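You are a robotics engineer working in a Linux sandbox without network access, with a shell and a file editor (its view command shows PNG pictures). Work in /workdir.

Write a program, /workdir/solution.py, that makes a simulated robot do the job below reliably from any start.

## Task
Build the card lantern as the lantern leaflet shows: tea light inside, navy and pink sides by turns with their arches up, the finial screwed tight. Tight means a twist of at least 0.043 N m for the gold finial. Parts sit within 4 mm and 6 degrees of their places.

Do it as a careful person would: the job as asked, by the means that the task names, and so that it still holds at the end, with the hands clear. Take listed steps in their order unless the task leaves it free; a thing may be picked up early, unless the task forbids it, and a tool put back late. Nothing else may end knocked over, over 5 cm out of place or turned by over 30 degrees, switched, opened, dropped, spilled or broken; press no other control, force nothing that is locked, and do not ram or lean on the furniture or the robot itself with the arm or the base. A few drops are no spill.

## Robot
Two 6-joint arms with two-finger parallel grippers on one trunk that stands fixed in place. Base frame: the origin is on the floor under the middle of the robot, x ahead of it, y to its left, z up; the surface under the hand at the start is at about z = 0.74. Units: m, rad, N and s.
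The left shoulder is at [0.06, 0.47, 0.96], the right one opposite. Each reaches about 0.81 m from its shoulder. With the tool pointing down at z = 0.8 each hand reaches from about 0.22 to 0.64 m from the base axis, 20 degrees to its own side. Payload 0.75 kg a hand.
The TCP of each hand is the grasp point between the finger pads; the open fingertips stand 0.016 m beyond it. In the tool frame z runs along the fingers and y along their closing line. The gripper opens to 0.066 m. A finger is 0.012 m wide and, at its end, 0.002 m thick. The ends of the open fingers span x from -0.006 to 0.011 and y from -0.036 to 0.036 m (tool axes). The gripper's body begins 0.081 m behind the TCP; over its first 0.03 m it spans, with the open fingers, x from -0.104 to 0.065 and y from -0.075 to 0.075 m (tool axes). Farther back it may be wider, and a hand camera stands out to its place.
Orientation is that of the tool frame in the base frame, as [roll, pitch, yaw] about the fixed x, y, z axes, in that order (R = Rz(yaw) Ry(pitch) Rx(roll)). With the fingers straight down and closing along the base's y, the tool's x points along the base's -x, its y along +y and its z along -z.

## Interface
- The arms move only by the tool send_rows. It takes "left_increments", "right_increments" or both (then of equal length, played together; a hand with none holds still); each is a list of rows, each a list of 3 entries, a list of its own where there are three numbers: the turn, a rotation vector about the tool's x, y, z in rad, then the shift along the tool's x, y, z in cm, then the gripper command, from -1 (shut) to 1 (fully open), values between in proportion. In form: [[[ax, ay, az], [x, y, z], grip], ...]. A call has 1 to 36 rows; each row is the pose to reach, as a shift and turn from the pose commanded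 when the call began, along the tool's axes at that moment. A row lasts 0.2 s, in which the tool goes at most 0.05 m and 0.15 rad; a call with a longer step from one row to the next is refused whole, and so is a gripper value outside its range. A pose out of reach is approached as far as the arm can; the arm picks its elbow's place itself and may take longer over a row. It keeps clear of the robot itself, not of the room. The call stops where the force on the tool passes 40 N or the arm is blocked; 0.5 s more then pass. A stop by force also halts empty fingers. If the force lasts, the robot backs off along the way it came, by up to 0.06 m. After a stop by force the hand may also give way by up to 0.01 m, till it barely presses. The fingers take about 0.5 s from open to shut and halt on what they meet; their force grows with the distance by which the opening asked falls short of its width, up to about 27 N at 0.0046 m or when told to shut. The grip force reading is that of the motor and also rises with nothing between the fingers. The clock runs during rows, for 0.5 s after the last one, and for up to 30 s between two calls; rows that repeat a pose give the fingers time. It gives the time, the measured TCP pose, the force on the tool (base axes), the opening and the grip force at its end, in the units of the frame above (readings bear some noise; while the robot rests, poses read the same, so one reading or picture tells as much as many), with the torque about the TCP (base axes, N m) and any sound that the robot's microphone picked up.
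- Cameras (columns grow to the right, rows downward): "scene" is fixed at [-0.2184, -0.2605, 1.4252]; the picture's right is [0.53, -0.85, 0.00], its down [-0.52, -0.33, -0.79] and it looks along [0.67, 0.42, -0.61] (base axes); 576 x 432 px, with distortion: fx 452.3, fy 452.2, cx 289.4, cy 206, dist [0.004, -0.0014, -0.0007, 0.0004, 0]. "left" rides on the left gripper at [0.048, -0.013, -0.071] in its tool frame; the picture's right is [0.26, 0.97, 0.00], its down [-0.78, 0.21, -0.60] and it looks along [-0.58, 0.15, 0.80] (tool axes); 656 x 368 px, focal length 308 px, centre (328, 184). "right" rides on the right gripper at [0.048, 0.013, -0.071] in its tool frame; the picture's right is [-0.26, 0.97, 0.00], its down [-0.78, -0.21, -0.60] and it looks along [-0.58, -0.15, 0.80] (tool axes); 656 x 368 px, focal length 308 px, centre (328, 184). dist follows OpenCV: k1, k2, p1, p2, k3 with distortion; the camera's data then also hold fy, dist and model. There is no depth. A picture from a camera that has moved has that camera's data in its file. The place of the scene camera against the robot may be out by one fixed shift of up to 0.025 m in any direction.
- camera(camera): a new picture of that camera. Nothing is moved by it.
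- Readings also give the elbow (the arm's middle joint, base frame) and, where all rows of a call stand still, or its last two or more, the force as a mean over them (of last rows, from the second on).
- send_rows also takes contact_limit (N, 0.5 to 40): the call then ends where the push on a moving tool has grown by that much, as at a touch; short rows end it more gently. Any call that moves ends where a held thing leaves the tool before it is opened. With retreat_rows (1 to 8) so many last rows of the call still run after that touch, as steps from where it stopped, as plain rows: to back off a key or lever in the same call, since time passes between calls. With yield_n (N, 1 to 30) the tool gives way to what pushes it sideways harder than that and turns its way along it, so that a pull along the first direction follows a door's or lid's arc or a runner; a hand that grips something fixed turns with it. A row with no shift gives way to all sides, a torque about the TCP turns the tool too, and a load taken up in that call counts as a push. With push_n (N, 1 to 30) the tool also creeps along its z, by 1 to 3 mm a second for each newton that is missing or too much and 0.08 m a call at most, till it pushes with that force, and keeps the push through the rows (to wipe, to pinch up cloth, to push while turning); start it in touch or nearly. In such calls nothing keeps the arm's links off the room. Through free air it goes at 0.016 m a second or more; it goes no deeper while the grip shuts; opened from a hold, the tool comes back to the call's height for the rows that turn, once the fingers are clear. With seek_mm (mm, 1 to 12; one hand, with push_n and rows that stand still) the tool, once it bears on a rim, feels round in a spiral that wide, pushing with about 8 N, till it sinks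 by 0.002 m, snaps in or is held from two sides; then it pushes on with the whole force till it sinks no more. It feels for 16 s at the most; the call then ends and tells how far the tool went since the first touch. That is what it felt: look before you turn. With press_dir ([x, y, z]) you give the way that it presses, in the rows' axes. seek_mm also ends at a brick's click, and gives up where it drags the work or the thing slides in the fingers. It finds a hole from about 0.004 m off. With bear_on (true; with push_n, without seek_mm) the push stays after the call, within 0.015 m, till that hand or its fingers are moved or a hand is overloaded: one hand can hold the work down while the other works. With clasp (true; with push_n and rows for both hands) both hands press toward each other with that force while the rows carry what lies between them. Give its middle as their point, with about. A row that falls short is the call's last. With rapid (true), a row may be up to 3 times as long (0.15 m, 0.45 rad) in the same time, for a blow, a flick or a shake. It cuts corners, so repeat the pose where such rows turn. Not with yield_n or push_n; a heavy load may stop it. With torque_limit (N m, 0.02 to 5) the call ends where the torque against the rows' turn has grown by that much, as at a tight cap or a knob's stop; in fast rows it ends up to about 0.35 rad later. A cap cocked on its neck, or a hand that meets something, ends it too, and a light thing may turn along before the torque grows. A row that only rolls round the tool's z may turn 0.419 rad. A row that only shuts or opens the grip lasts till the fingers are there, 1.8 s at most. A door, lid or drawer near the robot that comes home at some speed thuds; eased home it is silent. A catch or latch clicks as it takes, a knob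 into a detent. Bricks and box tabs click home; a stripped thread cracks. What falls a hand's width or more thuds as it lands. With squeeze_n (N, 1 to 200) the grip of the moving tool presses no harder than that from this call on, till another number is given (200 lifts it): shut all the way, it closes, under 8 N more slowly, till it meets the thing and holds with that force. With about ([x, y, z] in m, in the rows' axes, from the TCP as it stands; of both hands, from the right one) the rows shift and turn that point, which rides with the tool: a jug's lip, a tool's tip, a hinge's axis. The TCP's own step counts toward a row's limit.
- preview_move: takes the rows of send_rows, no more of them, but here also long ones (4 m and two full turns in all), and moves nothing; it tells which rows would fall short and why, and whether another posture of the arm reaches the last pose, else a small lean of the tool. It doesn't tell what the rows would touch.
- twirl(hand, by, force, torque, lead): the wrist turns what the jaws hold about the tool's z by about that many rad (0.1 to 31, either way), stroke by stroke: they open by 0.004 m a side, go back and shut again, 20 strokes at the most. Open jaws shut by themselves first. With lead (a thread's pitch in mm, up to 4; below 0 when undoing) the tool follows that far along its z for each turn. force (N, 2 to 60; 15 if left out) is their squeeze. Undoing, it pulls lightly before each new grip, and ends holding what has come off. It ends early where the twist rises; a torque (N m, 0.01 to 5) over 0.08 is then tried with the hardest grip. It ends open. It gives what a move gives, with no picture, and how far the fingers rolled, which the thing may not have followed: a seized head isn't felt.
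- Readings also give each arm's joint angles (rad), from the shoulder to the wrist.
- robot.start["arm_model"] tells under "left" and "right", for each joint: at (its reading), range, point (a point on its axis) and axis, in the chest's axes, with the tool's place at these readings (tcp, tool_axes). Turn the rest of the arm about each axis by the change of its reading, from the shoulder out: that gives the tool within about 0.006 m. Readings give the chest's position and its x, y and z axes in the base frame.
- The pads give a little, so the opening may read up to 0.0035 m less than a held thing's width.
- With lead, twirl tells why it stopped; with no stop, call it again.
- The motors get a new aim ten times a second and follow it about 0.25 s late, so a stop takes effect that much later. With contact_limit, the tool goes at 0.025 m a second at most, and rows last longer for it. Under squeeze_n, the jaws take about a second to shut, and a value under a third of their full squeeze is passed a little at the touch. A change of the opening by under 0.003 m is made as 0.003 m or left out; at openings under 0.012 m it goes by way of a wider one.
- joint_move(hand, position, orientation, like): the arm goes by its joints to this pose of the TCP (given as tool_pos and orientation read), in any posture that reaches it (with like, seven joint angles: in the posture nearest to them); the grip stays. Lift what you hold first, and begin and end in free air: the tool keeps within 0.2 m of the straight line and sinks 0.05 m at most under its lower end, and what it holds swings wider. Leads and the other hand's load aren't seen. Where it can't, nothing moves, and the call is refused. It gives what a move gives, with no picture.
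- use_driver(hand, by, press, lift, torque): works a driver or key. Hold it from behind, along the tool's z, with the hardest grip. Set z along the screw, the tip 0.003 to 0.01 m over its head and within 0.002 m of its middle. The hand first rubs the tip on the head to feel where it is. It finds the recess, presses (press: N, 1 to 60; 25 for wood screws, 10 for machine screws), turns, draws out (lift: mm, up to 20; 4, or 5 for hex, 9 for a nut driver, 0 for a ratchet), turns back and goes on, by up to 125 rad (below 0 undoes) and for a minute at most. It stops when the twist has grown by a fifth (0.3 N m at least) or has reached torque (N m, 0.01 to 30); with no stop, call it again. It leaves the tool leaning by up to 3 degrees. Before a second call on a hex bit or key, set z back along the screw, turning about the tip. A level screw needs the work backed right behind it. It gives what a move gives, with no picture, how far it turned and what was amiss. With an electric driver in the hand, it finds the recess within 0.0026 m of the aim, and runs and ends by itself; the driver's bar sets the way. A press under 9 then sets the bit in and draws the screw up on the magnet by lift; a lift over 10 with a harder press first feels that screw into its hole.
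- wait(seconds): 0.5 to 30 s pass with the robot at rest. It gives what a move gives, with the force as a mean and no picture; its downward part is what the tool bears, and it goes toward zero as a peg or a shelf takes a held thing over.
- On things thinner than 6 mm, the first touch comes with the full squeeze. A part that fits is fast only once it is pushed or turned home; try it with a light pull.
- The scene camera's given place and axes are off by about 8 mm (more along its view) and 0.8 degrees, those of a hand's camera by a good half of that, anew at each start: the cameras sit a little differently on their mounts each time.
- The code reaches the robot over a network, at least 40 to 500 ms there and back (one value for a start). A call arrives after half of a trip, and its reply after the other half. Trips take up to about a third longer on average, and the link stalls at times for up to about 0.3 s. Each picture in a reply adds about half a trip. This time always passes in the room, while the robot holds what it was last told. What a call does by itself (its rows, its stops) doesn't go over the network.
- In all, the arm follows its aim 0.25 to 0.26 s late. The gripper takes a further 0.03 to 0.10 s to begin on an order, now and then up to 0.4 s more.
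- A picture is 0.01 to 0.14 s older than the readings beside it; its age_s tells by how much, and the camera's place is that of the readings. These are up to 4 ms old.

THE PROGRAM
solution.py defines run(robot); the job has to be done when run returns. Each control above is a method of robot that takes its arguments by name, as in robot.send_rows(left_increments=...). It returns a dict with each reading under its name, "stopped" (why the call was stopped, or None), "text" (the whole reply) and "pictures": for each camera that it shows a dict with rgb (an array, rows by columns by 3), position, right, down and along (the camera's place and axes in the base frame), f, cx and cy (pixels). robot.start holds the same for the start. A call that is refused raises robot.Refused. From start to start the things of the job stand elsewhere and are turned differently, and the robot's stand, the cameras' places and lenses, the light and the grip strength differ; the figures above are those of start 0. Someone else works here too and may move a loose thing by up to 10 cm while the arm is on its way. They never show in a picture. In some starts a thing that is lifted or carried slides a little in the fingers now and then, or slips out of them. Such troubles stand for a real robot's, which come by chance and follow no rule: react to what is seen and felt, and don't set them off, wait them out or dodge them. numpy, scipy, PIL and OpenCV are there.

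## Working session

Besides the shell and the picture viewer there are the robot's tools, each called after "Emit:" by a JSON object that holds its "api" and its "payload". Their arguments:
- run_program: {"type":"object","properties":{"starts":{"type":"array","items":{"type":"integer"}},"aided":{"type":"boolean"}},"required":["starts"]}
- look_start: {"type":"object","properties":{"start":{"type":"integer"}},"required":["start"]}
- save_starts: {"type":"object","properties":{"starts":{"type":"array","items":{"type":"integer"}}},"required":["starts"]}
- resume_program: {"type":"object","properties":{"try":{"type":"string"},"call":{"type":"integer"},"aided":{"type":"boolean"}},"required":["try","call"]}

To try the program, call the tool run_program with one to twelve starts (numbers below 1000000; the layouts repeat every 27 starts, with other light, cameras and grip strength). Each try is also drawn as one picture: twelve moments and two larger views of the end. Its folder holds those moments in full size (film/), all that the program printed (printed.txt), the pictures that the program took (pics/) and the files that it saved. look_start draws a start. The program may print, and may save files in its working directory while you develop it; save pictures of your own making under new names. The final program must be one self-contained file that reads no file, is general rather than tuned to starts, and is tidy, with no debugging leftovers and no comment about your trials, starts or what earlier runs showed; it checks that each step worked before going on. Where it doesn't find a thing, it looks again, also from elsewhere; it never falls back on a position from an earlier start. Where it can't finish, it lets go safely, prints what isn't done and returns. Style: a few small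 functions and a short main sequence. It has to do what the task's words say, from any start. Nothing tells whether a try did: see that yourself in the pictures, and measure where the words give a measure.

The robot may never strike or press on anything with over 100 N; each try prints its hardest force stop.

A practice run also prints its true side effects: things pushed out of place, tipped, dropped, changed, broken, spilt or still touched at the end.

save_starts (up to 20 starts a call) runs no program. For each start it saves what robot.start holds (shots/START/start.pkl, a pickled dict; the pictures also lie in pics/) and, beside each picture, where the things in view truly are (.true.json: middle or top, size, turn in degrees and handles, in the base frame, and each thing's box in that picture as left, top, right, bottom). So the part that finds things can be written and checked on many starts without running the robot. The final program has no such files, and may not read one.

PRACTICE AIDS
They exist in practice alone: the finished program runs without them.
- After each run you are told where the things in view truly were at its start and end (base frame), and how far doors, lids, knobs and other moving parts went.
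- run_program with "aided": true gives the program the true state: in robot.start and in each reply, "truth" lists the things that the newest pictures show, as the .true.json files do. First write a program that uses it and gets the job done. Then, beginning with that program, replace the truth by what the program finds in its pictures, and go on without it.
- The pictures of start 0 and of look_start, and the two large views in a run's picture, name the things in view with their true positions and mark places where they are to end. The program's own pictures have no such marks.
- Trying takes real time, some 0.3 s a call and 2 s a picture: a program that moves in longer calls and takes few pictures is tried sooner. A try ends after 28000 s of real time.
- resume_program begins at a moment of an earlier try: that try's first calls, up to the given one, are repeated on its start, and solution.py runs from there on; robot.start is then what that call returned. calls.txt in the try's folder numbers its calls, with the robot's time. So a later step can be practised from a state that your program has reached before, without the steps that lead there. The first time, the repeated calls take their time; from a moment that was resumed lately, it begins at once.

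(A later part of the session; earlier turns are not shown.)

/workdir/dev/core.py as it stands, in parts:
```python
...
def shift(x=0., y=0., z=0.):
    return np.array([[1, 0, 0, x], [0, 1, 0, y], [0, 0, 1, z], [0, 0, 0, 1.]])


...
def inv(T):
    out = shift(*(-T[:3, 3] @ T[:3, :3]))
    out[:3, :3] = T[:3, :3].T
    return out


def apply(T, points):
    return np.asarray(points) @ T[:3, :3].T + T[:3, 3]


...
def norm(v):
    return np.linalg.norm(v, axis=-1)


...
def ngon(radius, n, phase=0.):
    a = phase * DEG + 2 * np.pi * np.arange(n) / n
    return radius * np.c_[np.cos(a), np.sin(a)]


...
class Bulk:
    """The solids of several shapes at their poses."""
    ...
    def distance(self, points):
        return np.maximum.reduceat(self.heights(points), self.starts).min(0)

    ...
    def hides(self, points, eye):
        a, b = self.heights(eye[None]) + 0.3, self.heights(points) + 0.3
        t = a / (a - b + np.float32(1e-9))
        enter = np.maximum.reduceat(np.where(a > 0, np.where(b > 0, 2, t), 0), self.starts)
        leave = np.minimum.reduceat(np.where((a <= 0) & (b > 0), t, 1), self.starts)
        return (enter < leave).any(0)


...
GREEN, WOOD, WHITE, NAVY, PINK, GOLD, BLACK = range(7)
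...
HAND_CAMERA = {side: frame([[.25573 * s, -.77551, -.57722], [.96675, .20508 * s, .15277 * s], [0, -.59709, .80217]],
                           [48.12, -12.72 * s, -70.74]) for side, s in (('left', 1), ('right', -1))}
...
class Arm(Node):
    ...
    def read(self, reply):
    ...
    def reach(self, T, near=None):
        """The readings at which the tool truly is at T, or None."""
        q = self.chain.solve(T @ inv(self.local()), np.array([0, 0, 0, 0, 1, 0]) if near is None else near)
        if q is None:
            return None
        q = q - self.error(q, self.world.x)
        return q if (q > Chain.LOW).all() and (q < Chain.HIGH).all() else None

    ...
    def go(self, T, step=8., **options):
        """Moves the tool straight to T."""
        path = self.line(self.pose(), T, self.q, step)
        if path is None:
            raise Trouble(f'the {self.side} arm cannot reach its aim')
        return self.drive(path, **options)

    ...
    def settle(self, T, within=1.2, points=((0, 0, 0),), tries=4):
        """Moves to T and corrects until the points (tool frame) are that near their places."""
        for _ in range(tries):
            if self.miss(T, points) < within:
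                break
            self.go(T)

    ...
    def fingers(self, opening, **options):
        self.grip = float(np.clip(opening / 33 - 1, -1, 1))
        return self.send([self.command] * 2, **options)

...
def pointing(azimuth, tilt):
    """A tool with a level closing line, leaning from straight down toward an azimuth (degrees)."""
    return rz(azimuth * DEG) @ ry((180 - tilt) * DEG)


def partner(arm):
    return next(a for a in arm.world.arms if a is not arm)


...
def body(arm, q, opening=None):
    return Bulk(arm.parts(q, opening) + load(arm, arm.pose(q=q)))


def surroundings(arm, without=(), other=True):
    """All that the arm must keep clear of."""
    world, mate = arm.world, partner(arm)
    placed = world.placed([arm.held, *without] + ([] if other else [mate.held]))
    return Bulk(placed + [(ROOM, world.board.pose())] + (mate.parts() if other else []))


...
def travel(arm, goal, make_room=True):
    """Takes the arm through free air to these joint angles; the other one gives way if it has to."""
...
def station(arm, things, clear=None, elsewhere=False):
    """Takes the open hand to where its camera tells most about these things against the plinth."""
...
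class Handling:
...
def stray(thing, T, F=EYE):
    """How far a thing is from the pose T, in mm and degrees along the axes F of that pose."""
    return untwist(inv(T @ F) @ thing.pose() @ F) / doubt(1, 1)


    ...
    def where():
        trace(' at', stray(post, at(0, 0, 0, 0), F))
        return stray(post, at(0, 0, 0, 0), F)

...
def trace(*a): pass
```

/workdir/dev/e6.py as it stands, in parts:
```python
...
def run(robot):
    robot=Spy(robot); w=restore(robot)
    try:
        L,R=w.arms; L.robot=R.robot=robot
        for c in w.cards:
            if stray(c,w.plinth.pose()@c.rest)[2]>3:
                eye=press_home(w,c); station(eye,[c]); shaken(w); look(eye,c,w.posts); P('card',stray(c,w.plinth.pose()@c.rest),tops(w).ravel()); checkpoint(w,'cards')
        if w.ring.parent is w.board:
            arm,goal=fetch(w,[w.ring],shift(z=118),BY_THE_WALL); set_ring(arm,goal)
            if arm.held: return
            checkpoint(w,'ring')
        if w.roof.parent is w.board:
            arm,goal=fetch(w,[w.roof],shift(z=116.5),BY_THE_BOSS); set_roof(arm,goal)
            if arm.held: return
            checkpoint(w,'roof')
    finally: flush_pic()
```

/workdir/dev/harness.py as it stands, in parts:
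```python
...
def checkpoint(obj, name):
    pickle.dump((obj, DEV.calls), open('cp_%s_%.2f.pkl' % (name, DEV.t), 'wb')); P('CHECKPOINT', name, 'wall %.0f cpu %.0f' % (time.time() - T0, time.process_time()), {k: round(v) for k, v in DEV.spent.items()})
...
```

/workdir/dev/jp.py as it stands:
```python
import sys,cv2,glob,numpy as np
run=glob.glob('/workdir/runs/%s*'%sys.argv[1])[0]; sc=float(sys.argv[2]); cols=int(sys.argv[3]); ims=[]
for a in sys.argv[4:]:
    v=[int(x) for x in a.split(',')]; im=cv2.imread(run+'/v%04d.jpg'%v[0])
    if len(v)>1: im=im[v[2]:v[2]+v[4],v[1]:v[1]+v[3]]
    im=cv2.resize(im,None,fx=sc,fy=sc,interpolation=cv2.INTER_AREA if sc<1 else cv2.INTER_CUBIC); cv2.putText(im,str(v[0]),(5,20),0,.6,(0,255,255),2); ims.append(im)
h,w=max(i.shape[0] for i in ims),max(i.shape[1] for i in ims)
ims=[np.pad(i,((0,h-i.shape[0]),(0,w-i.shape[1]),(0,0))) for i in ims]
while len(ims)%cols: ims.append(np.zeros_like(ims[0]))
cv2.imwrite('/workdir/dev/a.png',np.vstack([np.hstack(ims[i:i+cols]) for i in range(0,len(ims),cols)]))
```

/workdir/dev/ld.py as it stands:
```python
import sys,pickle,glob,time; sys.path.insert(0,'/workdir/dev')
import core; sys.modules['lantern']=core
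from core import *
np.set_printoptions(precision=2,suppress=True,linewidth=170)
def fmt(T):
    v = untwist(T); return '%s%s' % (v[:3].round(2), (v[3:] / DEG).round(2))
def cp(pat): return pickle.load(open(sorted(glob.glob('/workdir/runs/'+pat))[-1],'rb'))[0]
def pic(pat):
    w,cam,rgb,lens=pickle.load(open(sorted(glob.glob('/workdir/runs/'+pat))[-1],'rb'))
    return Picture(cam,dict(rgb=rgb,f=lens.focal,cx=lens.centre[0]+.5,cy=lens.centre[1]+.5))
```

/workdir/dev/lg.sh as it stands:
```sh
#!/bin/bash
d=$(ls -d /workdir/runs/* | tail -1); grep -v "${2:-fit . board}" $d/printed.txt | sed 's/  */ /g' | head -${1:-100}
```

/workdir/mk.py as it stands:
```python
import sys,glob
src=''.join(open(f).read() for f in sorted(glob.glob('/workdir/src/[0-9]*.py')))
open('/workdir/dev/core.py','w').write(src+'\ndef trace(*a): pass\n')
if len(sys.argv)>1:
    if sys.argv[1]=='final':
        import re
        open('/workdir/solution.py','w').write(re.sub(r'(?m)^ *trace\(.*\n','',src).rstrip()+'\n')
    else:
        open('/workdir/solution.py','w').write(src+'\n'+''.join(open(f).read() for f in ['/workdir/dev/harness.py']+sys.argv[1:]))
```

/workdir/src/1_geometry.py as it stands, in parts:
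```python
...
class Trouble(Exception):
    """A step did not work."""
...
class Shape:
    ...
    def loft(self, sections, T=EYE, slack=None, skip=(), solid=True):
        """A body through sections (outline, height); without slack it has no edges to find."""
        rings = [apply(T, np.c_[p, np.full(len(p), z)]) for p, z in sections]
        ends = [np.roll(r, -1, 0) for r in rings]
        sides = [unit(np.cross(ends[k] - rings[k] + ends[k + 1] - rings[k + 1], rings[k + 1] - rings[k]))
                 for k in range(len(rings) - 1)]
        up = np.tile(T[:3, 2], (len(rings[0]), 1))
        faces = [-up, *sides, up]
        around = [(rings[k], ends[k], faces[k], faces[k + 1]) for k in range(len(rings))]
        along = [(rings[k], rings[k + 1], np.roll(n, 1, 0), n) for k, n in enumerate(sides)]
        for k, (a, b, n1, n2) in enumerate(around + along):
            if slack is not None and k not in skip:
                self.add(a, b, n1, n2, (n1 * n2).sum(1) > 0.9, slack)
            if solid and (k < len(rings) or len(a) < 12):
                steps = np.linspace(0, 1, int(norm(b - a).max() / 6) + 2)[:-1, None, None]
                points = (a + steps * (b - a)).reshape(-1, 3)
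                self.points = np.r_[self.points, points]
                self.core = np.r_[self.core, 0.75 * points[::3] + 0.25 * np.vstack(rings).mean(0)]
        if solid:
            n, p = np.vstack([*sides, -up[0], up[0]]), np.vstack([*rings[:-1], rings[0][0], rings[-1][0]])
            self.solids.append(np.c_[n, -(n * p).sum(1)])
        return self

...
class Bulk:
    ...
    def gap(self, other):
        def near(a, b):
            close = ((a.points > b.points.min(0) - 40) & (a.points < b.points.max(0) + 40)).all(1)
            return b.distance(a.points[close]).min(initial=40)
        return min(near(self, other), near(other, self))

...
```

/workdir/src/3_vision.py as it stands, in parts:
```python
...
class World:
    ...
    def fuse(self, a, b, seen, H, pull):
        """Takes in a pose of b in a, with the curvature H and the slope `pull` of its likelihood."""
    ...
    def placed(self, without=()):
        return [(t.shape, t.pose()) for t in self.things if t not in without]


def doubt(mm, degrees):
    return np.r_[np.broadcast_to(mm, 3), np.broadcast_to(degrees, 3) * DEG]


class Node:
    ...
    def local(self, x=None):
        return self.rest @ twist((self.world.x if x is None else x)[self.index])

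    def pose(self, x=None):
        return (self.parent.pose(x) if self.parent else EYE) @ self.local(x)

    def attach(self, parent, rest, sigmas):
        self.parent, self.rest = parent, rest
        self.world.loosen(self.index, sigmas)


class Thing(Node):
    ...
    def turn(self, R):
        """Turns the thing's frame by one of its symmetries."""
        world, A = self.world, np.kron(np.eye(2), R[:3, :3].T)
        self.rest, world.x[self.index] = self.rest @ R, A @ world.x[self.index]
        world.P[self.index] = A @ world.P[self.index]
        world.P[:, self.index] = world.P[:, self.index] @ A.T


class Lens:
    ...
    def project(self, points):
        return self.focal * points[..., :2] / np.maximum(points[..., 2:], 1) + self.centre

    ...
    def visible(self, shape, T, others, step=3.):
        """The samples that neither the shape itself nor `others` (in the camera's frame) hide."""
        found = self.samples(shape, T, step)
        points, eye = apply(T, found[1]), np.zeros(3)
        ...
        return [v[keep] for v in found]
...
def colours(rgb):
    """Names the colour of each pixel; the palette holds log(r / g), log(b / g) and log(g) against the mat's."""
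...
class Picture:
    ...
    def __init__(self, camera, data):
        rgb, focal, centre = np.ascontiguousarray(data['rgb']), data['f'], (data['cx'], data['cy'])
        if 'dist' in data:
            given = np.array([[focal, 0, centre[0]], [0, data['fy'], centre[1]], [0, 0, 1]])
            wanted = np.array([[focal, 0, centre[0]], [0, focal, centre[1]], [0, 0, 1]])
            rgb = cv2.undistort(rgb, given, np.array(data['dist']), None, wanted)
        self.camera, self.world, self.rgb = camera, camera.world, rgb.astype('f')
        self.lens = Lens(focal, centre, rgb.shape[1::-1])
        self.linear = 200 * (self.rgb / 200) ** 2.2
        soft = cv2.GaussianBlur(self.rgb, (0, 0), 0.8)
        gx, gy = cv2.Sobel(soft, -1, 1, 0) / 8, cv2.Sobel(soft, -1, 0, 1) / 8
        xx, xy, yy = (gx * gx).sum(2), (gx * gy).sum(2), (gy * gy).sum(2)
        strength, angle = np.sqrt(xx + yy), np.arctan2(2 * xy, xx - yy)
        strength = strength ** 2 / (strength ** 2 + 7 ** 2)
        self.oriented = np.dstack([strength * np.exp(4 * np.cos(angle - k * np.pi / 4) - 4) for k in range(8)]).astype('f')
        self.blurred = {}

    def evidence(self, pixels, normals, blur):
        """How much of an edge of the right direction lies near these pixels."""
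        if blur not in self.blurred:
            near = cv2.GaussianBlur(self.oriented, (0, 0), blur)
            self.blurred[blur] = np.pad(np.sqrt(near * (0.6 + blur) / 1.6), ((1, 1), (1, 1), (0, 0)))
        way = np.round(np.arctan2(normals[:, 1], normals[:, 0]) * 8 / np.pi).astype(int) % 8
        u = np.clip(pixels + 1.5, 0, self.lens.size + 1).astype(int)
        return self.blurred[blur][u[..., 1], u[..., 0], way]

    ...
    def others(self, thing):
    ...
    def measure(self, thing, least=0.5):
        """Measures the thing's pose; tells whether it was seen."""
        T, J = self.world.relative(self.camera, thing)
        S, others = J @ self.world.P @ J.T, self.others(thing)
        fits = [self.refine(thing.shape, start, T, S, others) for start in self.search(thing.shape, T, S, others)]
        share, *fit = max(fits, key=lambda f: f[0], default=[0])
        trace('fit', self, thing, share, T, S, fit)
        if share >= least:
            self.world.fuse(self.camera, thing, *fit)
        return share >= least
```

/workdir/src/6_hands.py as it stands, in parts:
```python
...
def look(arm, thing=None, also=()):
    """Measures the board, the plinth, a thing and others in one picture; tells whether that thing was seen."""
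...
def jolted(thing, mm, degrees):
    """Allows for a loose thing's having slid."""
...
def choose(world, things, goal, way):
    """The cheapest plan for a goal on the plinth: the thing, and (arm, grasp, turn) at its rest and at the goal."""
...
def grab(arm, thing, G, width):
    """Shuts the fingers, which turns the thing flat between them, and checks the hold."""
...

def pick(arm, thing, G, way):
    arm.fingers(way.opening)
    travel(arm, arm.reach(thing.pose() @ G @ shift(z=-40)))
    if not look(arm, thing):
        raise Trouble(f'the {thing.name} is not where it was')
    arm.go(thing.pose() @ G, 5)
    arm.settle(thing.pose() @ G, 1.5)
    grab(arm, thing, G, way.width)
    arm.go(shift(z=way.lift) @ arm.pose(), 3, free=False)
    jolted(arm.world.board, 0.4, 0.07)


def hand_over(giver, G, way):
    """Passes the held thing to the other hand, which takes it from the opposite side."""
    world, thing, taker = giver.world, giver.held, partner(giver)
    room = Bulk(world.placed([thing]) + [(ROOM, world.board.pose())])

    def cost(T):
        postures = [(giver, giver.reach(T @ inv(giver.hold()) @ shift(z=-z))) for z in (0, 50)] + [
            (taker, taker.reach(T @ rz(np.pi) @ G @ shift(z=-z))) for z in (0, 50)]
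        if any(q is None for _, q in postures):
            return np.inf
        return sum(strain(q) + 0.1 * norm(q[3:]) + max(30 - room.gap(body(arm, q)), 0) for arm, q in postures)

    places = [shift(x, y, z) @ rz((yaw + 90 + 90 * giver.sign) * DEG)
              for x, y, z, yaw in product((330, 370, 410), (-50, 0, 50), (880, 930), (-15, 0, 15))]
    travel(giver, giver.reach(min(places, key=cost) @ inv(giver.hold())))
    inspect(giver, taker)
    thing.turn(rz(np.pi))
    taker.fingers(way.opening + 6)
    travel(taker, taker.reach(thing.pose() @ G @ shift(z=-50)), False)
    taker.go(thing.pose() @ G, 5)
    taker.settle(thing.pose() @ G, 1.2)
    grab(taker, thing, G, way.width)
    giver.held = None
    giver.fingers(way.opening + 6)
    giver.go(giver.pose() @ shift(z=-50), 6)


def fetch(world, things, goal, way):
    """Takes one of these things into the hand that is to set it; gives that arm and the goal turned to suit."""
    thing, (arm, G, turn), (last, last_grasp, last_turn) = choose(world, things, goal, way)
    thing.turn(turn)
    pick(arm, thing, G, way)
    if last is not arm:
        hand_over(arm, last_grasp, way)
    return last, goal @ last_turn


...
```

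View /workdir/dev/a.png

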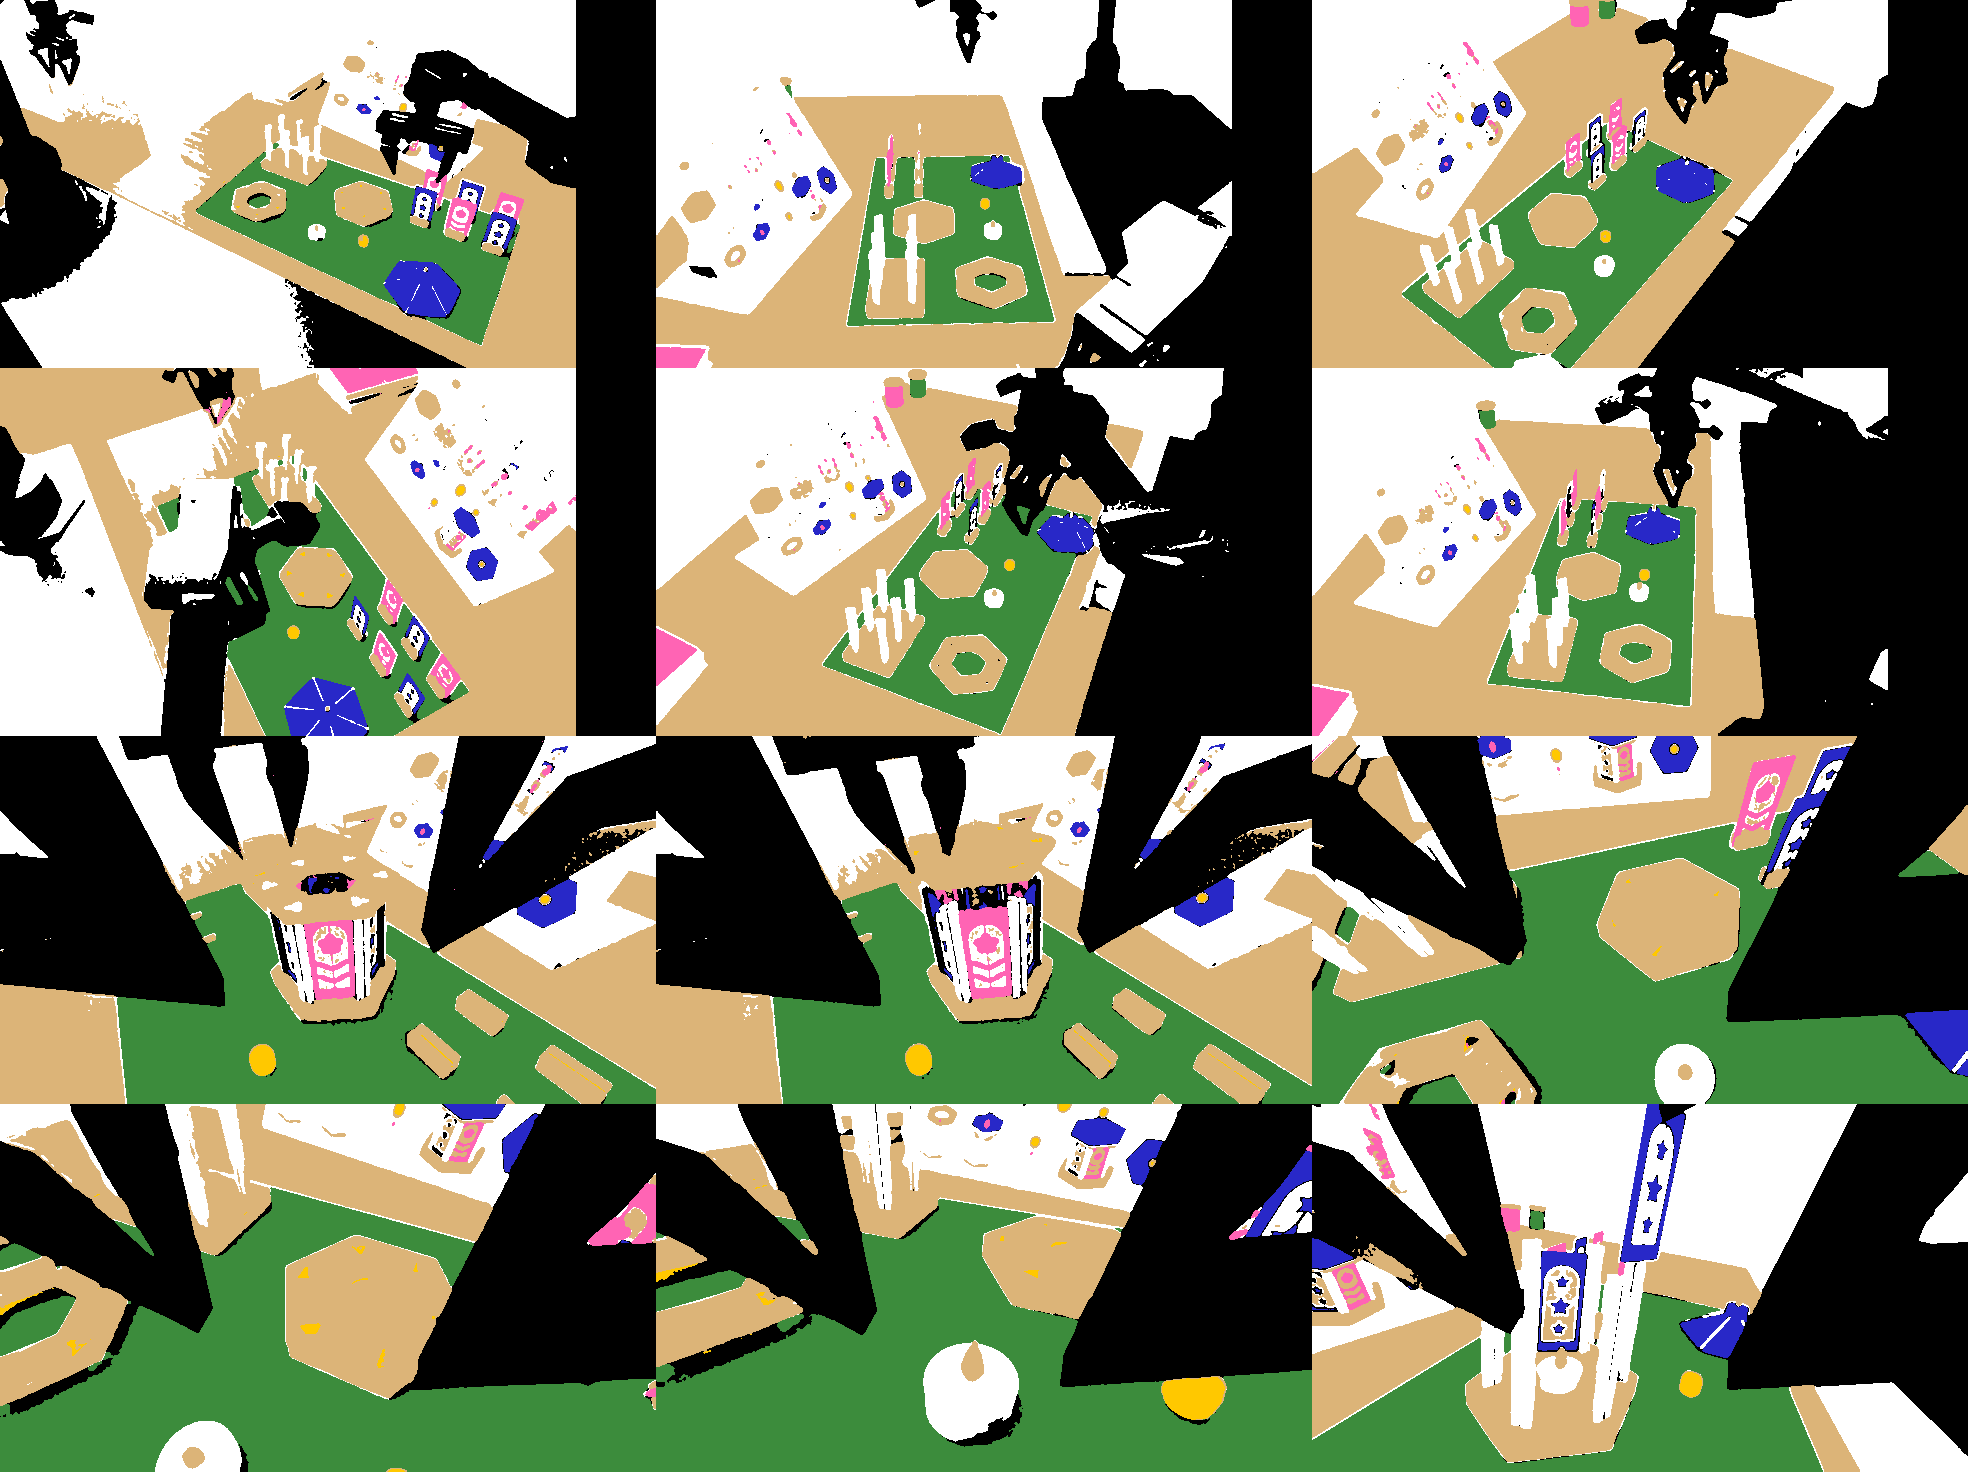

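```bash
cd /workdir && python - <<'E'
p='src/3_vision.py'; s=open(p).read()
s=s.replace('''        self.blurred = {}

''','''        self.blurred, self.colours = {}, np.pad(colours(self.rgb), 1, constant_values=BLACK)

    def colours_at(self, points):
        u = np.clip(self.lens.project(apply(inv(self.camera.pose()), points)) + 1.5, 0, self.lens.size + 1).astype(int)
        return self.colours[u[..., 1], u[..., 0]]

    def shows(self, thing):
        """The colours where the thing should be in view."""
        points = apply(thing.pose(), thing.shape.core)
        seen = apply(inv(self.camera.pose()), points)
        inside = (np.abs(self.lens.project(seen) - self.lens.centre) < self.lens.size / 2).all(1) & (seen[:, 2] > 0)
        return self.colours_at(points)[inside & ~self.others(thing).hides(seen, np.zeros(3))]

    def spot(self, thing, height=0.):
        """Searches the mat for a patch of the thing's colour and size and sets it there; tells whether it did."""
        board, shape = self.world.board, thing.shape
        places = np.mgrid[-225:126:4, -310:311:4, 0:1].reshape(3, -1).T + [0, 0, height]
        places = places[Bulk(self.world.placed([thing])).distance(apply(board.pose(), places + [0, 0, 8])) > 2]
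        rim = np.c_[ngon(norm(shape.points[:, :2]).max() + 6, 24), np.zeros(24)]
        core, rim = [self.colours_at(apply(board.pose(), places[:, None] + p)) for p in (shape.core[::2], rim)]
        score = (core == shape.colour).mean(1) + 0.4 * ((rim == GREEN).mean(1) - (rim == shape.colour).mean(1))
        trace(' spot', thing.name, '%.2f' % score.max(), places[score.argmax()])
        if score.max() > 0.8:
            thing.attach(board, shift(*places[score > score.max() - 0.05].mean(0)), doubt([5, 5, 0.2], [0.2, 0.2, 17]))
        return score.max() > 0.8

''')
open(p,'w').write(s)
E
python mk.py; cat > dev/c4.py <<'E'
from ld import *
import core,time
core.trace=lambda k,*a: print(k,*a) if k!='fit' else print('  fit',a[1].name,'%.2f'%a[2])
for f in['033*/v0395','033*/v0380','023*/v0009','023*/v0017','023*/v0020','024*/v0023']:
    if not glob.glob('/workdir/runs/'+f+'.pkl'): continue
    p=pic(f+'.pkl'); w=p.world; print(f)
    for th in w.things: th.shape = globals()[{'tea': 'TEA_LIGHT'}.get(th.name, th.name.rstrip('012345').upper())]
    p.measure(w.board); p.measure(w.plinth)
    for t in w.things:
        if t.name in('roof','tea','finial','ring') and t.parent is w.board:
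            old=t.local(); t0=time.time(); c=p.shows(t); print('  shows',len(c),(c==t.shape.colour).mean() if len(c) else 0)
            if p.spot(t,9*(t.name=='ring')): p.measure(t); print('  ->',fmt(t.local()),'was',fmt(old),time.time()-t0)
E
cd dev; python c4.py
```

```text
033*/v0395
  fit board 0.00
  fit plinth 0.78
  shows 85 0.7529411764705882
 spot roof 1.17 [-105 -234    0]
  fit roof 0.57
  -> [ -87.4  -230.3     0.06][ 0.03 -0.03 29.75] was [-155. -193.    0.][ -0.  -0. -93.] 0.24492883682250977
  shows 35 0.9714285714285714
 spot finial 1.12 [-105  -50    0]
  fit finial 0.54
  -> [-109.35  -52.36   -0.02][ 0.01 -0.   -1.08] was [-108.  -52.    0.][0. 0. 0.] 0.1207265853881836
033*/v0380
  fit board 0.67
  fit plinth 0.75
  shows 0 0
 spot roof 0.53 [ -5 122   0]
  shows 35 1.0
 spot finial 1.23 [-109  -50    0]
  fit finial 0.78
  -> [-108.42  -52.13   -0.  ][ 0.01 -0.01  6.12] was [-108.  -52.    0.][0. 0. 0.] 0.11222410202026367
023*/v0017
  fit board 0.92
  fit plinth 0.94
  shows 114 1.0
 spot ring 0.97 [-117  206    9]
  fit ring 0.98
  -> [-117.04  205.17    8.98][-0.02  0.08  0.11] was [-117.  205.    9.][0. 0. 0.] 0.2460310459136963
  shows 6 1.0
 spot roof 0.86 [ 39 -78   0]
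  fit roof 0.35
  -> [ -61.2 -130.2    0. ][0. 0. 0.] was [-155. -193.    0.][  0.   0. 147.] 0.2948908805847168
  shows 0 0
 spot tea 0.87 [ 47 -86   0]
  fit tea 0.00
  -> [ 47. -88.   0.][0. 0. 0.] was [-137.   42.    0.][0. 0. 0.] 0.11771368980407715
  shows 11 1.0
 spot finial 0.93 [-105  -46    0]
  fit finial 0.75
  -> [-107.82  -52.78   -0.01][ 0.    0.   -2.17] was [-108.  -52.    0.][0. 0. 0.] 0.1640787124633789
024*/v0023
  fit board 0.87
  fit plinth 0.95
  shows 57 0.8245614035087719
 spot ring 0.78 [103  10   9]
  shows 0 0
 spot roof 0.28 [-93 134   0]
  shows 34 0.5588235294117647
 spot tea 0.96 [-141   50    0]
  fit tea 0.77
  -> [-136.73   42.32   -0.02][-0.01 -0.06  1.4 ] was [-137.   42.    0.][0. 0. 0.] 0.22791409492492676
  shows 35 0.6285714285714286
 spot finial 1.07 [-113  -50    0]
  fit finial 0.52
  -> [-108.1   -51.85   -0.  ][ 0.   -0.    1.84] was [-108.  -52.    0.][0. 0. 0.] 0.17802143096923828
```

```bash
cd /workdir && python - <<'E'
p='src/3_vision.py'; s=open(p).read()
a=s.index('    def colours_at'); b=s.index('    def evidence')
s=s[:a]+'''    def pixels(self, points):
        """The rows and columns of points in the padded map of colours."""
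        u = np.clip(self.lens.project(apply(inv(self.camera.pose()), points)) + 1.5, 0, self.lens.size + 1).astype(int)
        return u[..., 1], u[..., 0]

    def shows(self, thing):
        """The colours where the thing should be in view."""
        points = apply(thing.pose(), thing.shape.core)
        found = self.colours[self.pixels(points)]
        return found[(found != BLACK) & ~self.others(thing).hides(apply(inv(self.camera.pose()), points), np.zeros(3))]

    def spot(self, thing, height=0.):
        """Searches the mat for a patch of the thing's colour and size and sets it there; tells whether it did."""
        board, shape, free = self.world.board, thing.shape, self.colours.astype('uint8')
        for other, T in self.world.placed([thing, board]):
            cv2.fillConvexPoly(free, cv2.convexHull(np.c_[self.pixels(apply(T, other.points))[::-1]].astype('i')), BLACK)
        size = norm(shape.points[:, :2]).max()
        places = np.mgrid[-225:126:4, -310:311:4, 0:1].reshape(3, -1).T + [0, 0, height]
        core, rim = [free[self.pixels(apply(board.pose(), places[:, None] + p))]
                     for p in (shape.core[::2], np.c_[ngon(size + 5, 24), np.full(24, 8)])]
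        score = (np.where(core == shape.colour, 1, -0.5 * (core != BLACK)).mean(1)
                 + 0.4 * np.where(rim == GREEN, 1, -1 * (rim == shape.colour)).mean(1))
        trace(' spot', thing.name, '%.2f' % score.max(), places[score.argmax()])
        if score.max() > 0.6:
            thing.attach(board, shift(*places[score.argmax()]), doubt([4 + size / 10] * 2 + [0.2], [0.2, 0.2, 17]))
        return score.max() > 0.6

'''+s[b:]
open(p,'w').write(s)
p='src/1_geometry.py'; s=open(p).read()
s=s.replace("0.75 * points[::3] + 0.25 *","0.85 * points[::3] + 0.15 *")
open(p,'w').write(s)
E
python mk.py; cd dev; python c4.py; cat > zo.py <<'E'
from ld import *
def refresh(w):
    for th in w.things: th.shape = globals()[{'tea': 'TEA_LIGHT'}.get(th.name, th.name.rstrip('012345').upper())]
def named(w,s): return [t for t in w.things if t.name.startswith(s)]
def zoom(p,t,size=600,gain=1.3,pad=12):
    back=inv(p.camera.pose()); px=p.lens.visible(t.shape,back@t.pose(),p.others(t),3.)[2]
    c=(px.min(0)+px.max(0))/2; r=(px.max(0)-px.min(0)).max()/2+pad; k=size/2/r
    M=np.array([[-k,0,size/2+k*c[0]],[0,-k,size/2+k*c[1]]])
    im=np.ascontiguousarray(cv2.warpAffine(np.clip(p.rgb*gain,0,255),M,(size,size),flags=cv2.INTER_CUBIC).clip(0,255).astype('uint8')[:,:,::-1])
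    for q in px@M[:,:2].T+M[:,2]: cv2.circle(im,(int(round(q[0])),int(round(q[1]))),1,(0,0,255),-1)
    return im
def sheet(ims,cols):
    while len(ims)%cols: ims.append(0*ims[0])
    cv2.imwrite('/workdir/dev/a.png',np.vstack([np.hstack(ims[i:i+cols]) for i in range(0,len(ims),cols)]))
E
cat > c5.py <<'E'
from zo import *
ims=[]
for f,ns in[('033*/v0395',('roof','finial')),('024*/v0023',('finial',))]:
    p=pic(f+'.pkl'); w=p.world; refresh(w); p.measure(w.board); p.measure(w.plinth)
    for n in ns:
        t=named(w,n)[0]; p.spot(t); p.measure(t,.3); ims.append(zoom(p,t))
sheet(ims,3)
E
python c5.py
```

```text
033*/v0395
  fit board 0.00
  fit plinth 0.78
  shows 80 0.875
 spot roof 1.18 [ -97 -230    0]
  fit roof 0.58
  -> [ -86.99 -230.3     0.04][  0.04  -0.02 -30.09] was [-155. -193.    0.][ -0.  -0. -93.] 0.19971323013305664
  shows 35 0.9714285714285714
 spot finial 0.93 [-113  -54    0]
  fit finial 0.57
  -> [-109.38  -52.47   -0.  ][ 0.01 -0.   -5.56] was [-108.  -52.    0.][0. 0. 0.] 0.06351137161254883
033*/v0380
  fit board 0.67
  fit plinth 0.75
  shows 0 0
 spot roof 0.28 [-49 -42   0]
  shows 35 1.0
 spot finial 1.27 [-109  -50    0]
  fit finial 0.78
  -> [-108.42  -52.11   -0.  ][ 0.01 -0.01  6.07] was [-108.  -52.    0.][0. 0. 0.] 0.06685781478881836
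023*/v0017
  fit board 0.91
  fit plinth 0.94
  shows 127 0.952755905511811
 spot ring 0.93 [-117  202    9]
  fit ring 0.98
  -> [-117.04  205.09    9.  ][-0.02  0.08  0.12] was [-117.  205.    9.][0. 0. 0.] 0.14089655876159668
  shows 7 1.0
 spot roof 0.69 [-145 -166    0]
  fit roof 0.34
  -> [-145. -166.    0.][0. 0. 0.] was [-155. -193.    0.][  0.   0. 147.] 0.20883464813232422
  shows 0 0
 spot tea 0.43 [-125   26    0]
  shows 12 1.0
 spot finial 0.78 [-109  -54    0]
  fit finial 0.75
  -> [-107.84  -52.84    0.  ][ 0.    0.   -2.04] was [-108.  -52.    0.][0. 0. 0.] 0.08817672729492188
024*/v0023
  fit board 0.87
  fit plinth 0.95
  shows 45 0.9555555555555556
 spot ring 0.60 [119 110   9]
  shows 0 0
 spot roof 0.25 [-93 134   0]
  shows 32 0.65625
 spot tea 0.87 [-137   38    0]
  fit tea 0.77
  -> [-136.73   42.31   -0.02][-0.01 -0.06  1.35] was [-137.   42.    0.][0. 0. 0.] 0.2866017818450928
  shows 21 1.0
 spot finial 0.81 [-113  -50    0]
  fit finial 0.52
  -> [-108.11  -51.85    0.  ][ 0.   -0.    1.98] was [-108.  -52.    0.][0. 0. 0.] 0.15515804290771484
```

View /workdir/dev/a.png

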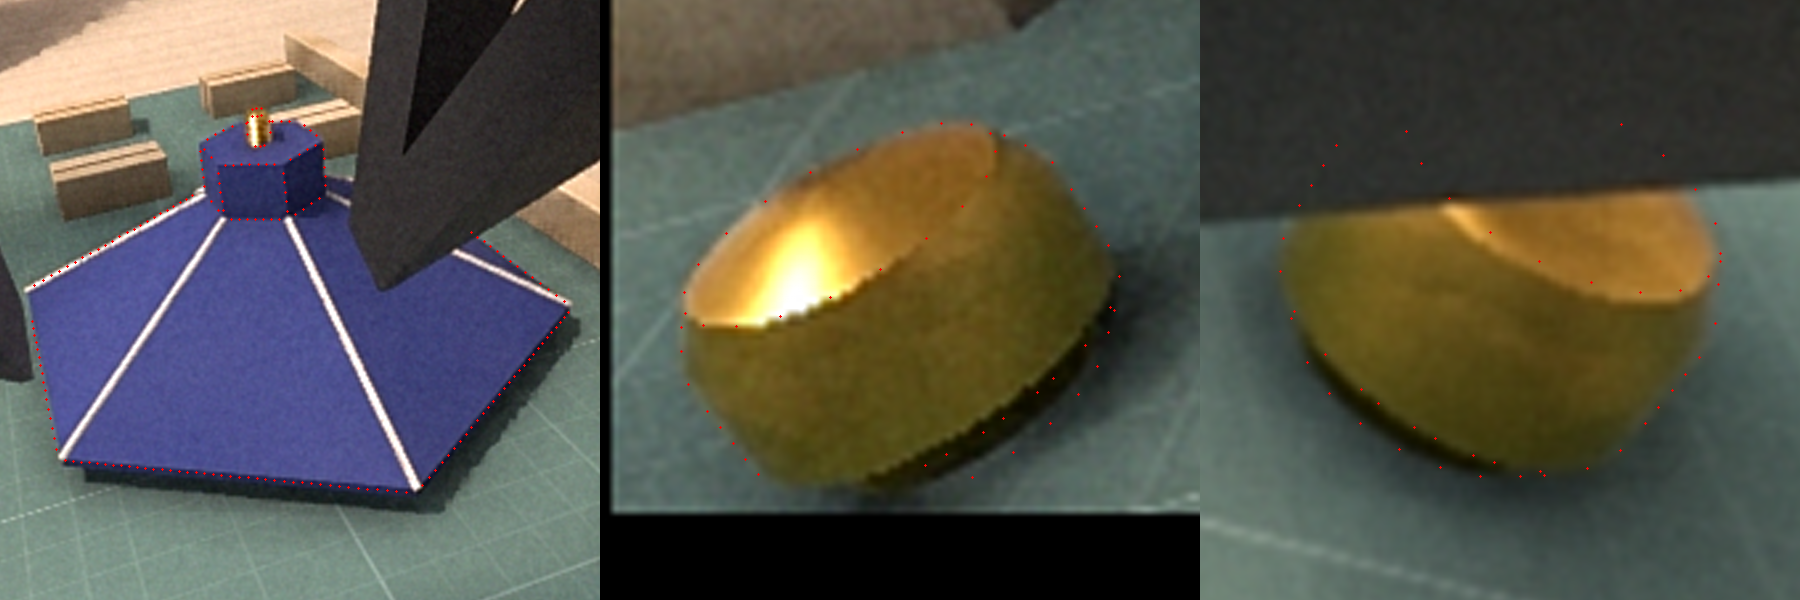

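```bash
cd /workdir && python - <<'E'
p='src/3_vision.py'; s=open(p).read()
s=s.replace("score.max() > 0.6","score.max() > 0.7")
s=s.replace('''        if share >= least:
            self.world.fuse(self.camera, thing, *fit)
        return share >= least
''','''        if share < least:
            return False
        self.world.fuse(self.camera, thing, *fit)
        return True
''')
open(p,'w').write(s)
p='src/6_hands.py'; s=open(p).read()
a=s.index('def pick('); b=s.index('def hand_over')
s=s[:a]+'''def overviews(arm):
    """Takes pictures of the board from several sides."""
    for azimuth, tilt, distance in ((30, 0, 300), (80, 10, 230), (-10, 5, 250), (50, 35, 230)):
        poses = [arm.world.board.pose() @ shift(-20, 60 * arm.sign) @ pointing(-azimuth * arm.sign, tilt)
                 @ shift(*-apply(HAND_CAMERA[arm.side], [0, 0, distance + far])) for far in (0, 40, 80)]
        for q in map(arm.reach, poses):
            if q is not None and surroundings(arm).gap(body(arm, q)) > 30:
                travel(arm, q)
                yield arm.picture()
                break


def find(arm, thing):
    """Searches for a thing that is not where it was, first from here and then from elsewhere."""
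    def pictures():
        yield arm.picture()
        arm.fingers(66)
        arm.go(shift(z=70) @ arm.pose(), 20)
        yield arm.picture()
        for eye in (arm, partner(arm)):
            yield from overviews(eye)

    for picture in pictures():
        picture.measure(arm.world.plinth)
        if picture.spot(thing):
            return picture.measure(thing)
    raise Trouble(f'the {thing.name} is nowhere to be seen')


def approach(world, things, goal, way):
    """Brings a hand before one of these things, wherever it lies by now, and gives the plan."""
    for _ in range(5):
        plan = thing, (arm, G, turn), _ = choose(world, things, goal, way)
        thing.turn(turn)
        expected = thing.pose()
        arm.fingers(way.opening)
        travel(arm, arm.reach(expected @ G @ shift(z=-40)))
        if not look(arm, thing):
            find(arm, thing)
        elif norm(stray(thing, expected)) < 15:
            return plan
    raise Trouble(f'the {things[0].name} is not seen well enough')


'''+s[b:]
s=s.replace('''    thing, (arm, G, turn), (last, last_grasp, last_turn) = choose(world, things, goal, way)
    thing.turn(turn)
    pick(arm, thing, G, way)
''','''    thing, (arm, G, _), (last, last_grasp, last_turn) = approach(world, things, goal, way)
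    arm.go(thing.pose() @ G, 5)
    arm.settle(thing.pose() @ G, 1.5)
    grab(arm, thing, G, way.width)
    arm.go(shift(z=way.lift) @ arm.pose(), 3, free=False)
    jolted(world.board, 0.4, 0.07)
''')
open(p,'w').write(s)
E
python - <<'E'
s=open('/workdir/dev/e6.py').read()
s=s.replace("""            checkpoint(w,'roof')
""","""            checkpoint(w,'roof')
        for el in(0,1,1):
            station(R,[w.finial],None,el); look(R,w.finial,[w.roof])
""")
open('/workdir/dev/e6.py','w').write(s)
E
python mk.py dev/e0.py dev/e6.py
```

```text
(no output)
```

Emit:
{"api": "resume_program", "payload": {"try": "033_start0", "call": 392}}

```text
start 0: the program ran to its end; ended at 1015 s after 37 calls; force stops 0; side effects: none; picture: runs/034_start0/film.png
truly, at the start (base frame, m): grooved post middle [0.518, 0.171, 0.81], turned -60.0 degrees; grooved post middle [0.518, 0.223, 0.81], turned -60.0 degrees; grooved post middle [0.518, 0.275, 0.81], turned -60.0 degrees; grooved post middle [0.576, 0.171, 0.81], turned -60.0 degrees; grooved post middle [0.576, 0.223, 0.81], turned -60.0 degrees; grooved post middle [0.576, 0.275, 0.81], turned -60.0 degrees; navy star side middle [0.514, -0.12, 0.8], turned -90.0 degrees; pink flower side middle [0.514, -0.196, 0.8], turned -90.0 degrees; navy star side middle [0.514, -0.272, 0.8], turned -90.0 degrees; pink flower side middle [0.58, -0.12, 0.8], turned -90.0 degrees; navy star side middle [0.58, -0.196, 0.8], turned -90.0 degrees; pink flower side middle [0.58, -0.272, 0.8], turned -90.0 degrees; battery tea light middle [0.365, 0.052, 0.768], turned -90.0 degrees; crown ring middle [0.385, 0.215, 0.762], turned -90.0 degrees; lantern roof middle [0.347, -0.183, 0.78], turned 177.0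 degrees; gold finial middle [0.394, -0.042, 0.761], turned 132.0 degrees
truly, at the end (base frame, m): grooved post middle [0.459, -0.014, 0.815], turned -151.0 degrees; grooved post middle [0.502, -0.041, 0.815], turned -91.0 degrees; grooved post middle [0.506, 0.063, 0.815], turned -150.0 degrees; grooved post middle [0.458, 0.036, 0.815], turned 29.0 degrees; grooved post middle [0.549, 0.036, 0.815], turned -91.0 degrees; pink flower side middle [0.482, 0.049, 0.818], turned -152.0 degrees; navy star side middle [0.458, 0.011, 0.818], turned -91.0 degrees; pink flower side middle [0.48, -0.029, 0.818], turned -32.0 degrees; navy star side middle [0.527, 0.048, 0.818], turned -31.0 degrees; crown ring middle [0.504, 0.01, 0.871], turned 149.0 degrees; lantern roof middle [0.505, 0.011, 0.899], turned 89.0 degrees; gold finial middle [0.393, -0.042, 0.761], turned 132.0 degrees; lantern project board middle [0.456, 0.009, 0.754], turned -90.0 degrees; lantern plinth middle [0.503, 0.009, 0.759], turned -92.0 degrees; lantern leaflet middle [0.837, 0.061, 0.873], turned -101.0 degrees
 0.58 -0.18 10.4  -0.31 -0.17  0.34]
[414 986s] near [ 0.74  0.36  8.65 -0.06  0.03 -0.32]
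[416 988s]   fit l board 0.64 m0 [-0.09 -0.01  0.  ][-0.    0.   -0.01]
[416 988s]   fit l plinth 0.93 m2 [0.5  0.25 0.05][-0.02  0.02  0.11]
[416 988s]   fit l roof 0.78 m0 [ 0.03  0.04 -0.05][ 0.01  0.07 -0.07]
[416 988s]   fit l ring 0.69 m1 [ 0.86  0.43 -0.02][-0.01  0.02  0.3 ]
[416 988s] touch [-0.06  0.1   2.79 -0.25 -0.42 -0.29] [4.17 0.38 8.59][0.02 2.21 0.56] [ 1.4  -0.49  0.04][-0.    0.   -1.48]
[417 990s]  feed [-1.61  3.9   2.01  0.9   0.06  0.6 ]
[418 990s]   fit l board 0.66 m0 [-0.06 -0.01 -0.  ][-0.    0.   -0.01]
[418 990s]   fit l plinth 0.95 m1 [0.02 0.32 0.01][-0.02  0.   -0.  ]
[418 990s]   fit l roof 0.82 m1 [ 0.04 -0.43 -0.04][-0.5   0.11  0.06]
[418 990s]   fit l ring 0.80 m10 [-1.83 -2.07  0.01][-0.   -0.01  0.89]
[418 990s] fed [-0.42  0.69  1.93  0.42  0.17 -0.23] [4.14 0.29 8.64][-0.12  2.69  0.57] [ 1.5  -0.09  0.04][-0.    0.   -1.44]
[422 994s]   fit l board 0.65 m0 [-0.07 -0.01 -0.  ][-0.    0.   -0.01]
[422 994s]   fit l plinth 0.94 m2 [-0.14 -0.16  0.11][-0.02  0.01 -0.07]
[422 994s]   fit l roof 0.90 m4 [0.42 1.65 1.79][-0.06 -0.18  0.47]
[422 994s]   fit l ring 0.79 m4 [0.15 0.14 0.07][-0.   -0.   -0.19]
[422 994s] free [ 0.78 -0.18  1.76 -0.12 -0.12  0.  ]
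[422 994s] CHECKPOINT roof wall 139 cpu 13 {'send_rows': 71, 'camera': 7}
[423 996s] station right [ 1.21  0.86  1.09 -0.59  1.37  1.96] 0.9608108174678822
[425 1005s]   fit r board 0.73 m0 [-0.02 -0.01  0.05][-0.   -0.01 -0.01]
[425 1005s]   fit r plinth 0.90 m3 [ 0.63 -0.24  0.62][ 0.1  -0.14  0.11]
[425 1005s]   fit r finial 0.78 m1 [-1.37  0.81 -0.02][-0.01 -0.01 -0.04]
[425 1005s]   fit r roof 0.67 m0 [-0.07 -0.    0.04][-0.03 -0.02 -0.  ]
[425 1005s] station right [ 1.21  0.66  1.46 -0.7   1.03  1.83] 0.9339469360840728
[427 1010s]   fit r board 0.77 m0 [-0.08  0.04 -0.12][0.   0.03 0.  ]
[427 1010s]   fit r plinth 0.92 m1 [-0.02  0.23 -0.11][-0.    0.04  0.05]
[427 1010s]   fit r finial 0.59 m1 [ 0.05 -0.24 -0.07][ 0.   -0.   -0.01]
[427 1010s]   fit r roof 0.81 m1 [-0.62  0.18  0.22][0.07 0.06 0.14]
[427 1010s] station right [ 1.21  0.85  1.09 -0.59  1.37  1.97] 0.8446543009753092
[429 1014s]   fit r board 0.72 m0 [-0.02  0.   -0.03][ 0.    0.01 -0.  ]
[429 1014s]   fit r plinth 0.90 m1 [ 0.1  -0.28  0.11][ 0.01 -0.06  0.01]
[429 1014s]   fit r finial 0.74 m0 [ 0.03  0.04 -0.03][-0.   -0.   -0.04]
[429 1014s]   fit r roof 0.70 m0 [-0.    0.02 -0.01][ 0.02  0.01 -0.  ]
```

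```bash
cd /workdir; dev/lg.sh 60 "fit . \(board\|plinth\)"; python dev/jp.py 034 0.6 3 $(ls runs/034_start0/v*.jpg | sed 's/.*v0//;s/.jpg//' | head -12)
```

```text
[392 930s] restored /workdir/runs/033_start0/cp_ring_930.40.pkl 0.004
[392 930s] PLAN 0.7 roof right [-0. -6. 56.] az -3 tilt 30 -> right [-0. -6. 56.] az 30 tilt 30
[395 937s] fit r roof 0.29 m19 [-9.11 2.2 -0.17][-0.01 -0.05 0.39]
[396 937s] spot roof 1.16 [ -93. -234. 0.]
[396 937s] fit r roof 0.58 m5 [6.77 3.53 0.41][-0.01 -0.06 30.09]
[396 937s] PLAN 0.7 roof right [-0. -6. 56.] az 120 tilt 30 -> right [-0. -6. 56.] az 30 tilt 30
[399 948s] fit r roof 0.74 m5 [-0.33 -1.51 -0.01][ 0.06 -0.02 0.21]
[401 953s] grab roof 24.8
[405 971s] fit r roof 0.53 m29 [-0.66 -4.39 -8.89][-3.43 -0.04 0.34]
[405 971s] own [ 0.18 -6.94 23.22 -3.66 -0.37 0.23]
[406 973s] station left [-0.6 0.28 1.75 -0.6 0.67 0.95] 1.5470607314785265
[408 978s] fit l roof 0.49 m8 [-0.69 3.02 -1.53][ 1.22 0.12 -0.22]
[408 978s] fit l ring 0.75 m2 [-0.07 -0.26 -0.22][-0. 0.02 -0.09]
[408 978s] station left [-0.31 0.3 1.61 -0.7 1.11 1.5 ] 1.5391622332406136
[410 982s] fit l roof 0.86 m2 [ 0.04 3.64 -1.46][ 1.35 0.2 -0.86]
[410 982s] fit l ring 0.83 m2 [ 0.12 -0.04 0.12][-0.04 0.01 0.08]
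[410 982s] eye [ 0.83 -1.9 22.14 -2.06 -0.15 -0.48]
[412 983s] fit l roof 0.86 m4 [-0.23 -0.88 0.04][-0.17 0.07 0.1 ]
[412 983s] fit l ring 0.78 m1 [-0.27 -0.05 -0.08][-0.01 -0.02 -0.45]
[412 983s] hover [-1.1 -1.32 16.57 -0.24 0.25 1. ] [4.17 0.41 8.54][0.05 2.24 0.46] [ 0.84 -0.73 0.04][-0. 0. -1.6]
[412 983s] CHECKPOINT roofhover wall 113 cpu 11 {'send_rows': 48, 'camera': 5}
[413 985s] near [ 0.58 -0.18 10.4 -0.31 -0.17 0.34]
[414 986s] near [ 0.74 0.36 8.65 -0.06 0.03 -0.32]
[416 988s] fit l roof 0.78 m0 [ 0.03 0.04 -0.05][ 0.01 0.07 -0.07]
[416 988s] fit l ring 0.69 m1 [ 0.86 0.43 -0.02][-0.01 0.02 0.3 ]
[416 988s] touch [-0.06 0.1 2.79 -0.25 -0.42 -0.29] [4.17 0.38 8.59][0.02 2.21 0.56] [ 1.4 -0.49 0.04][-0. 0. -1.48]
[417 990s] feed [-1.61 3.9 2.01 0.9 0.06 0.6 ]
[418 990s] fit l roof 0.82 m1 [ 0.04 -0.43 -0.04][-0.5 0.11 0.06]
[418 990s] fit l ring 0.80 m10 [-1.83 -2.07 0.01][-0. -0.01 0.89]
[418 990s] fed [-0.42 0.69 1.93 0.42 0.17 -0.23] [4.14 0.29 8.64][-0.12 2.69 0.57] [ 1.5 -0.09 0.04][-0. 0. -1.44]
[422 994s] fit l roof 0.90 m4 [0.42 1.65 1.79][-0.06 -0.18 0.47]
[422 994s] fit l ring 0.79 m4 [0.15 0.14 0.07][-0. -0. -0.19]
[422 994s] free [ 0.78 -0.18 1.76 -0.12 -0.12 0. ]
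[422 994s] CHECKPOINT roof wall 139 cpu 13 {'send_rows': 71, 'camera': 7}
[423 996s] station right [ 1.21 0.86 1.09 -0.59 1.37 1.96] 0.9608108174678822
[425 1005s] fit r finial 0.78 m1 [-1.37 0.81 -0.02][-0.01 -0.01 -0.04]
[425 1005s] fit r roof 0.67 m0 [-0.07 -0. 0.04][-0.03 -0.02 -0. ]
[425 1005s] station right [ 1.21 0.66 1.46 -0.7 1.03 1.83] 0.9339469360840728
[427 1010s] fit r finial 0.59 m1 [ 0.05 -0.24 -0.07][ 0. -0. -0.01]
[427 1010s] fit r roof 0.81 m1 [-0.62 0.18 0.22][0.07 0.06 0.14]
[427 1010s] station right [ 1.21 0.85 1.09 -0.59 1.37 1.97] 0.8446543009753092
[429 1014s] fit r finial 0.74 m0 [ 0.03 0.04 -0.03][-0. -0. -0.04]
[429 1014s] fit r roof 0.70 m0 [-0. 0.02 -0.01][ 0.02 0.01 -0. ]
```

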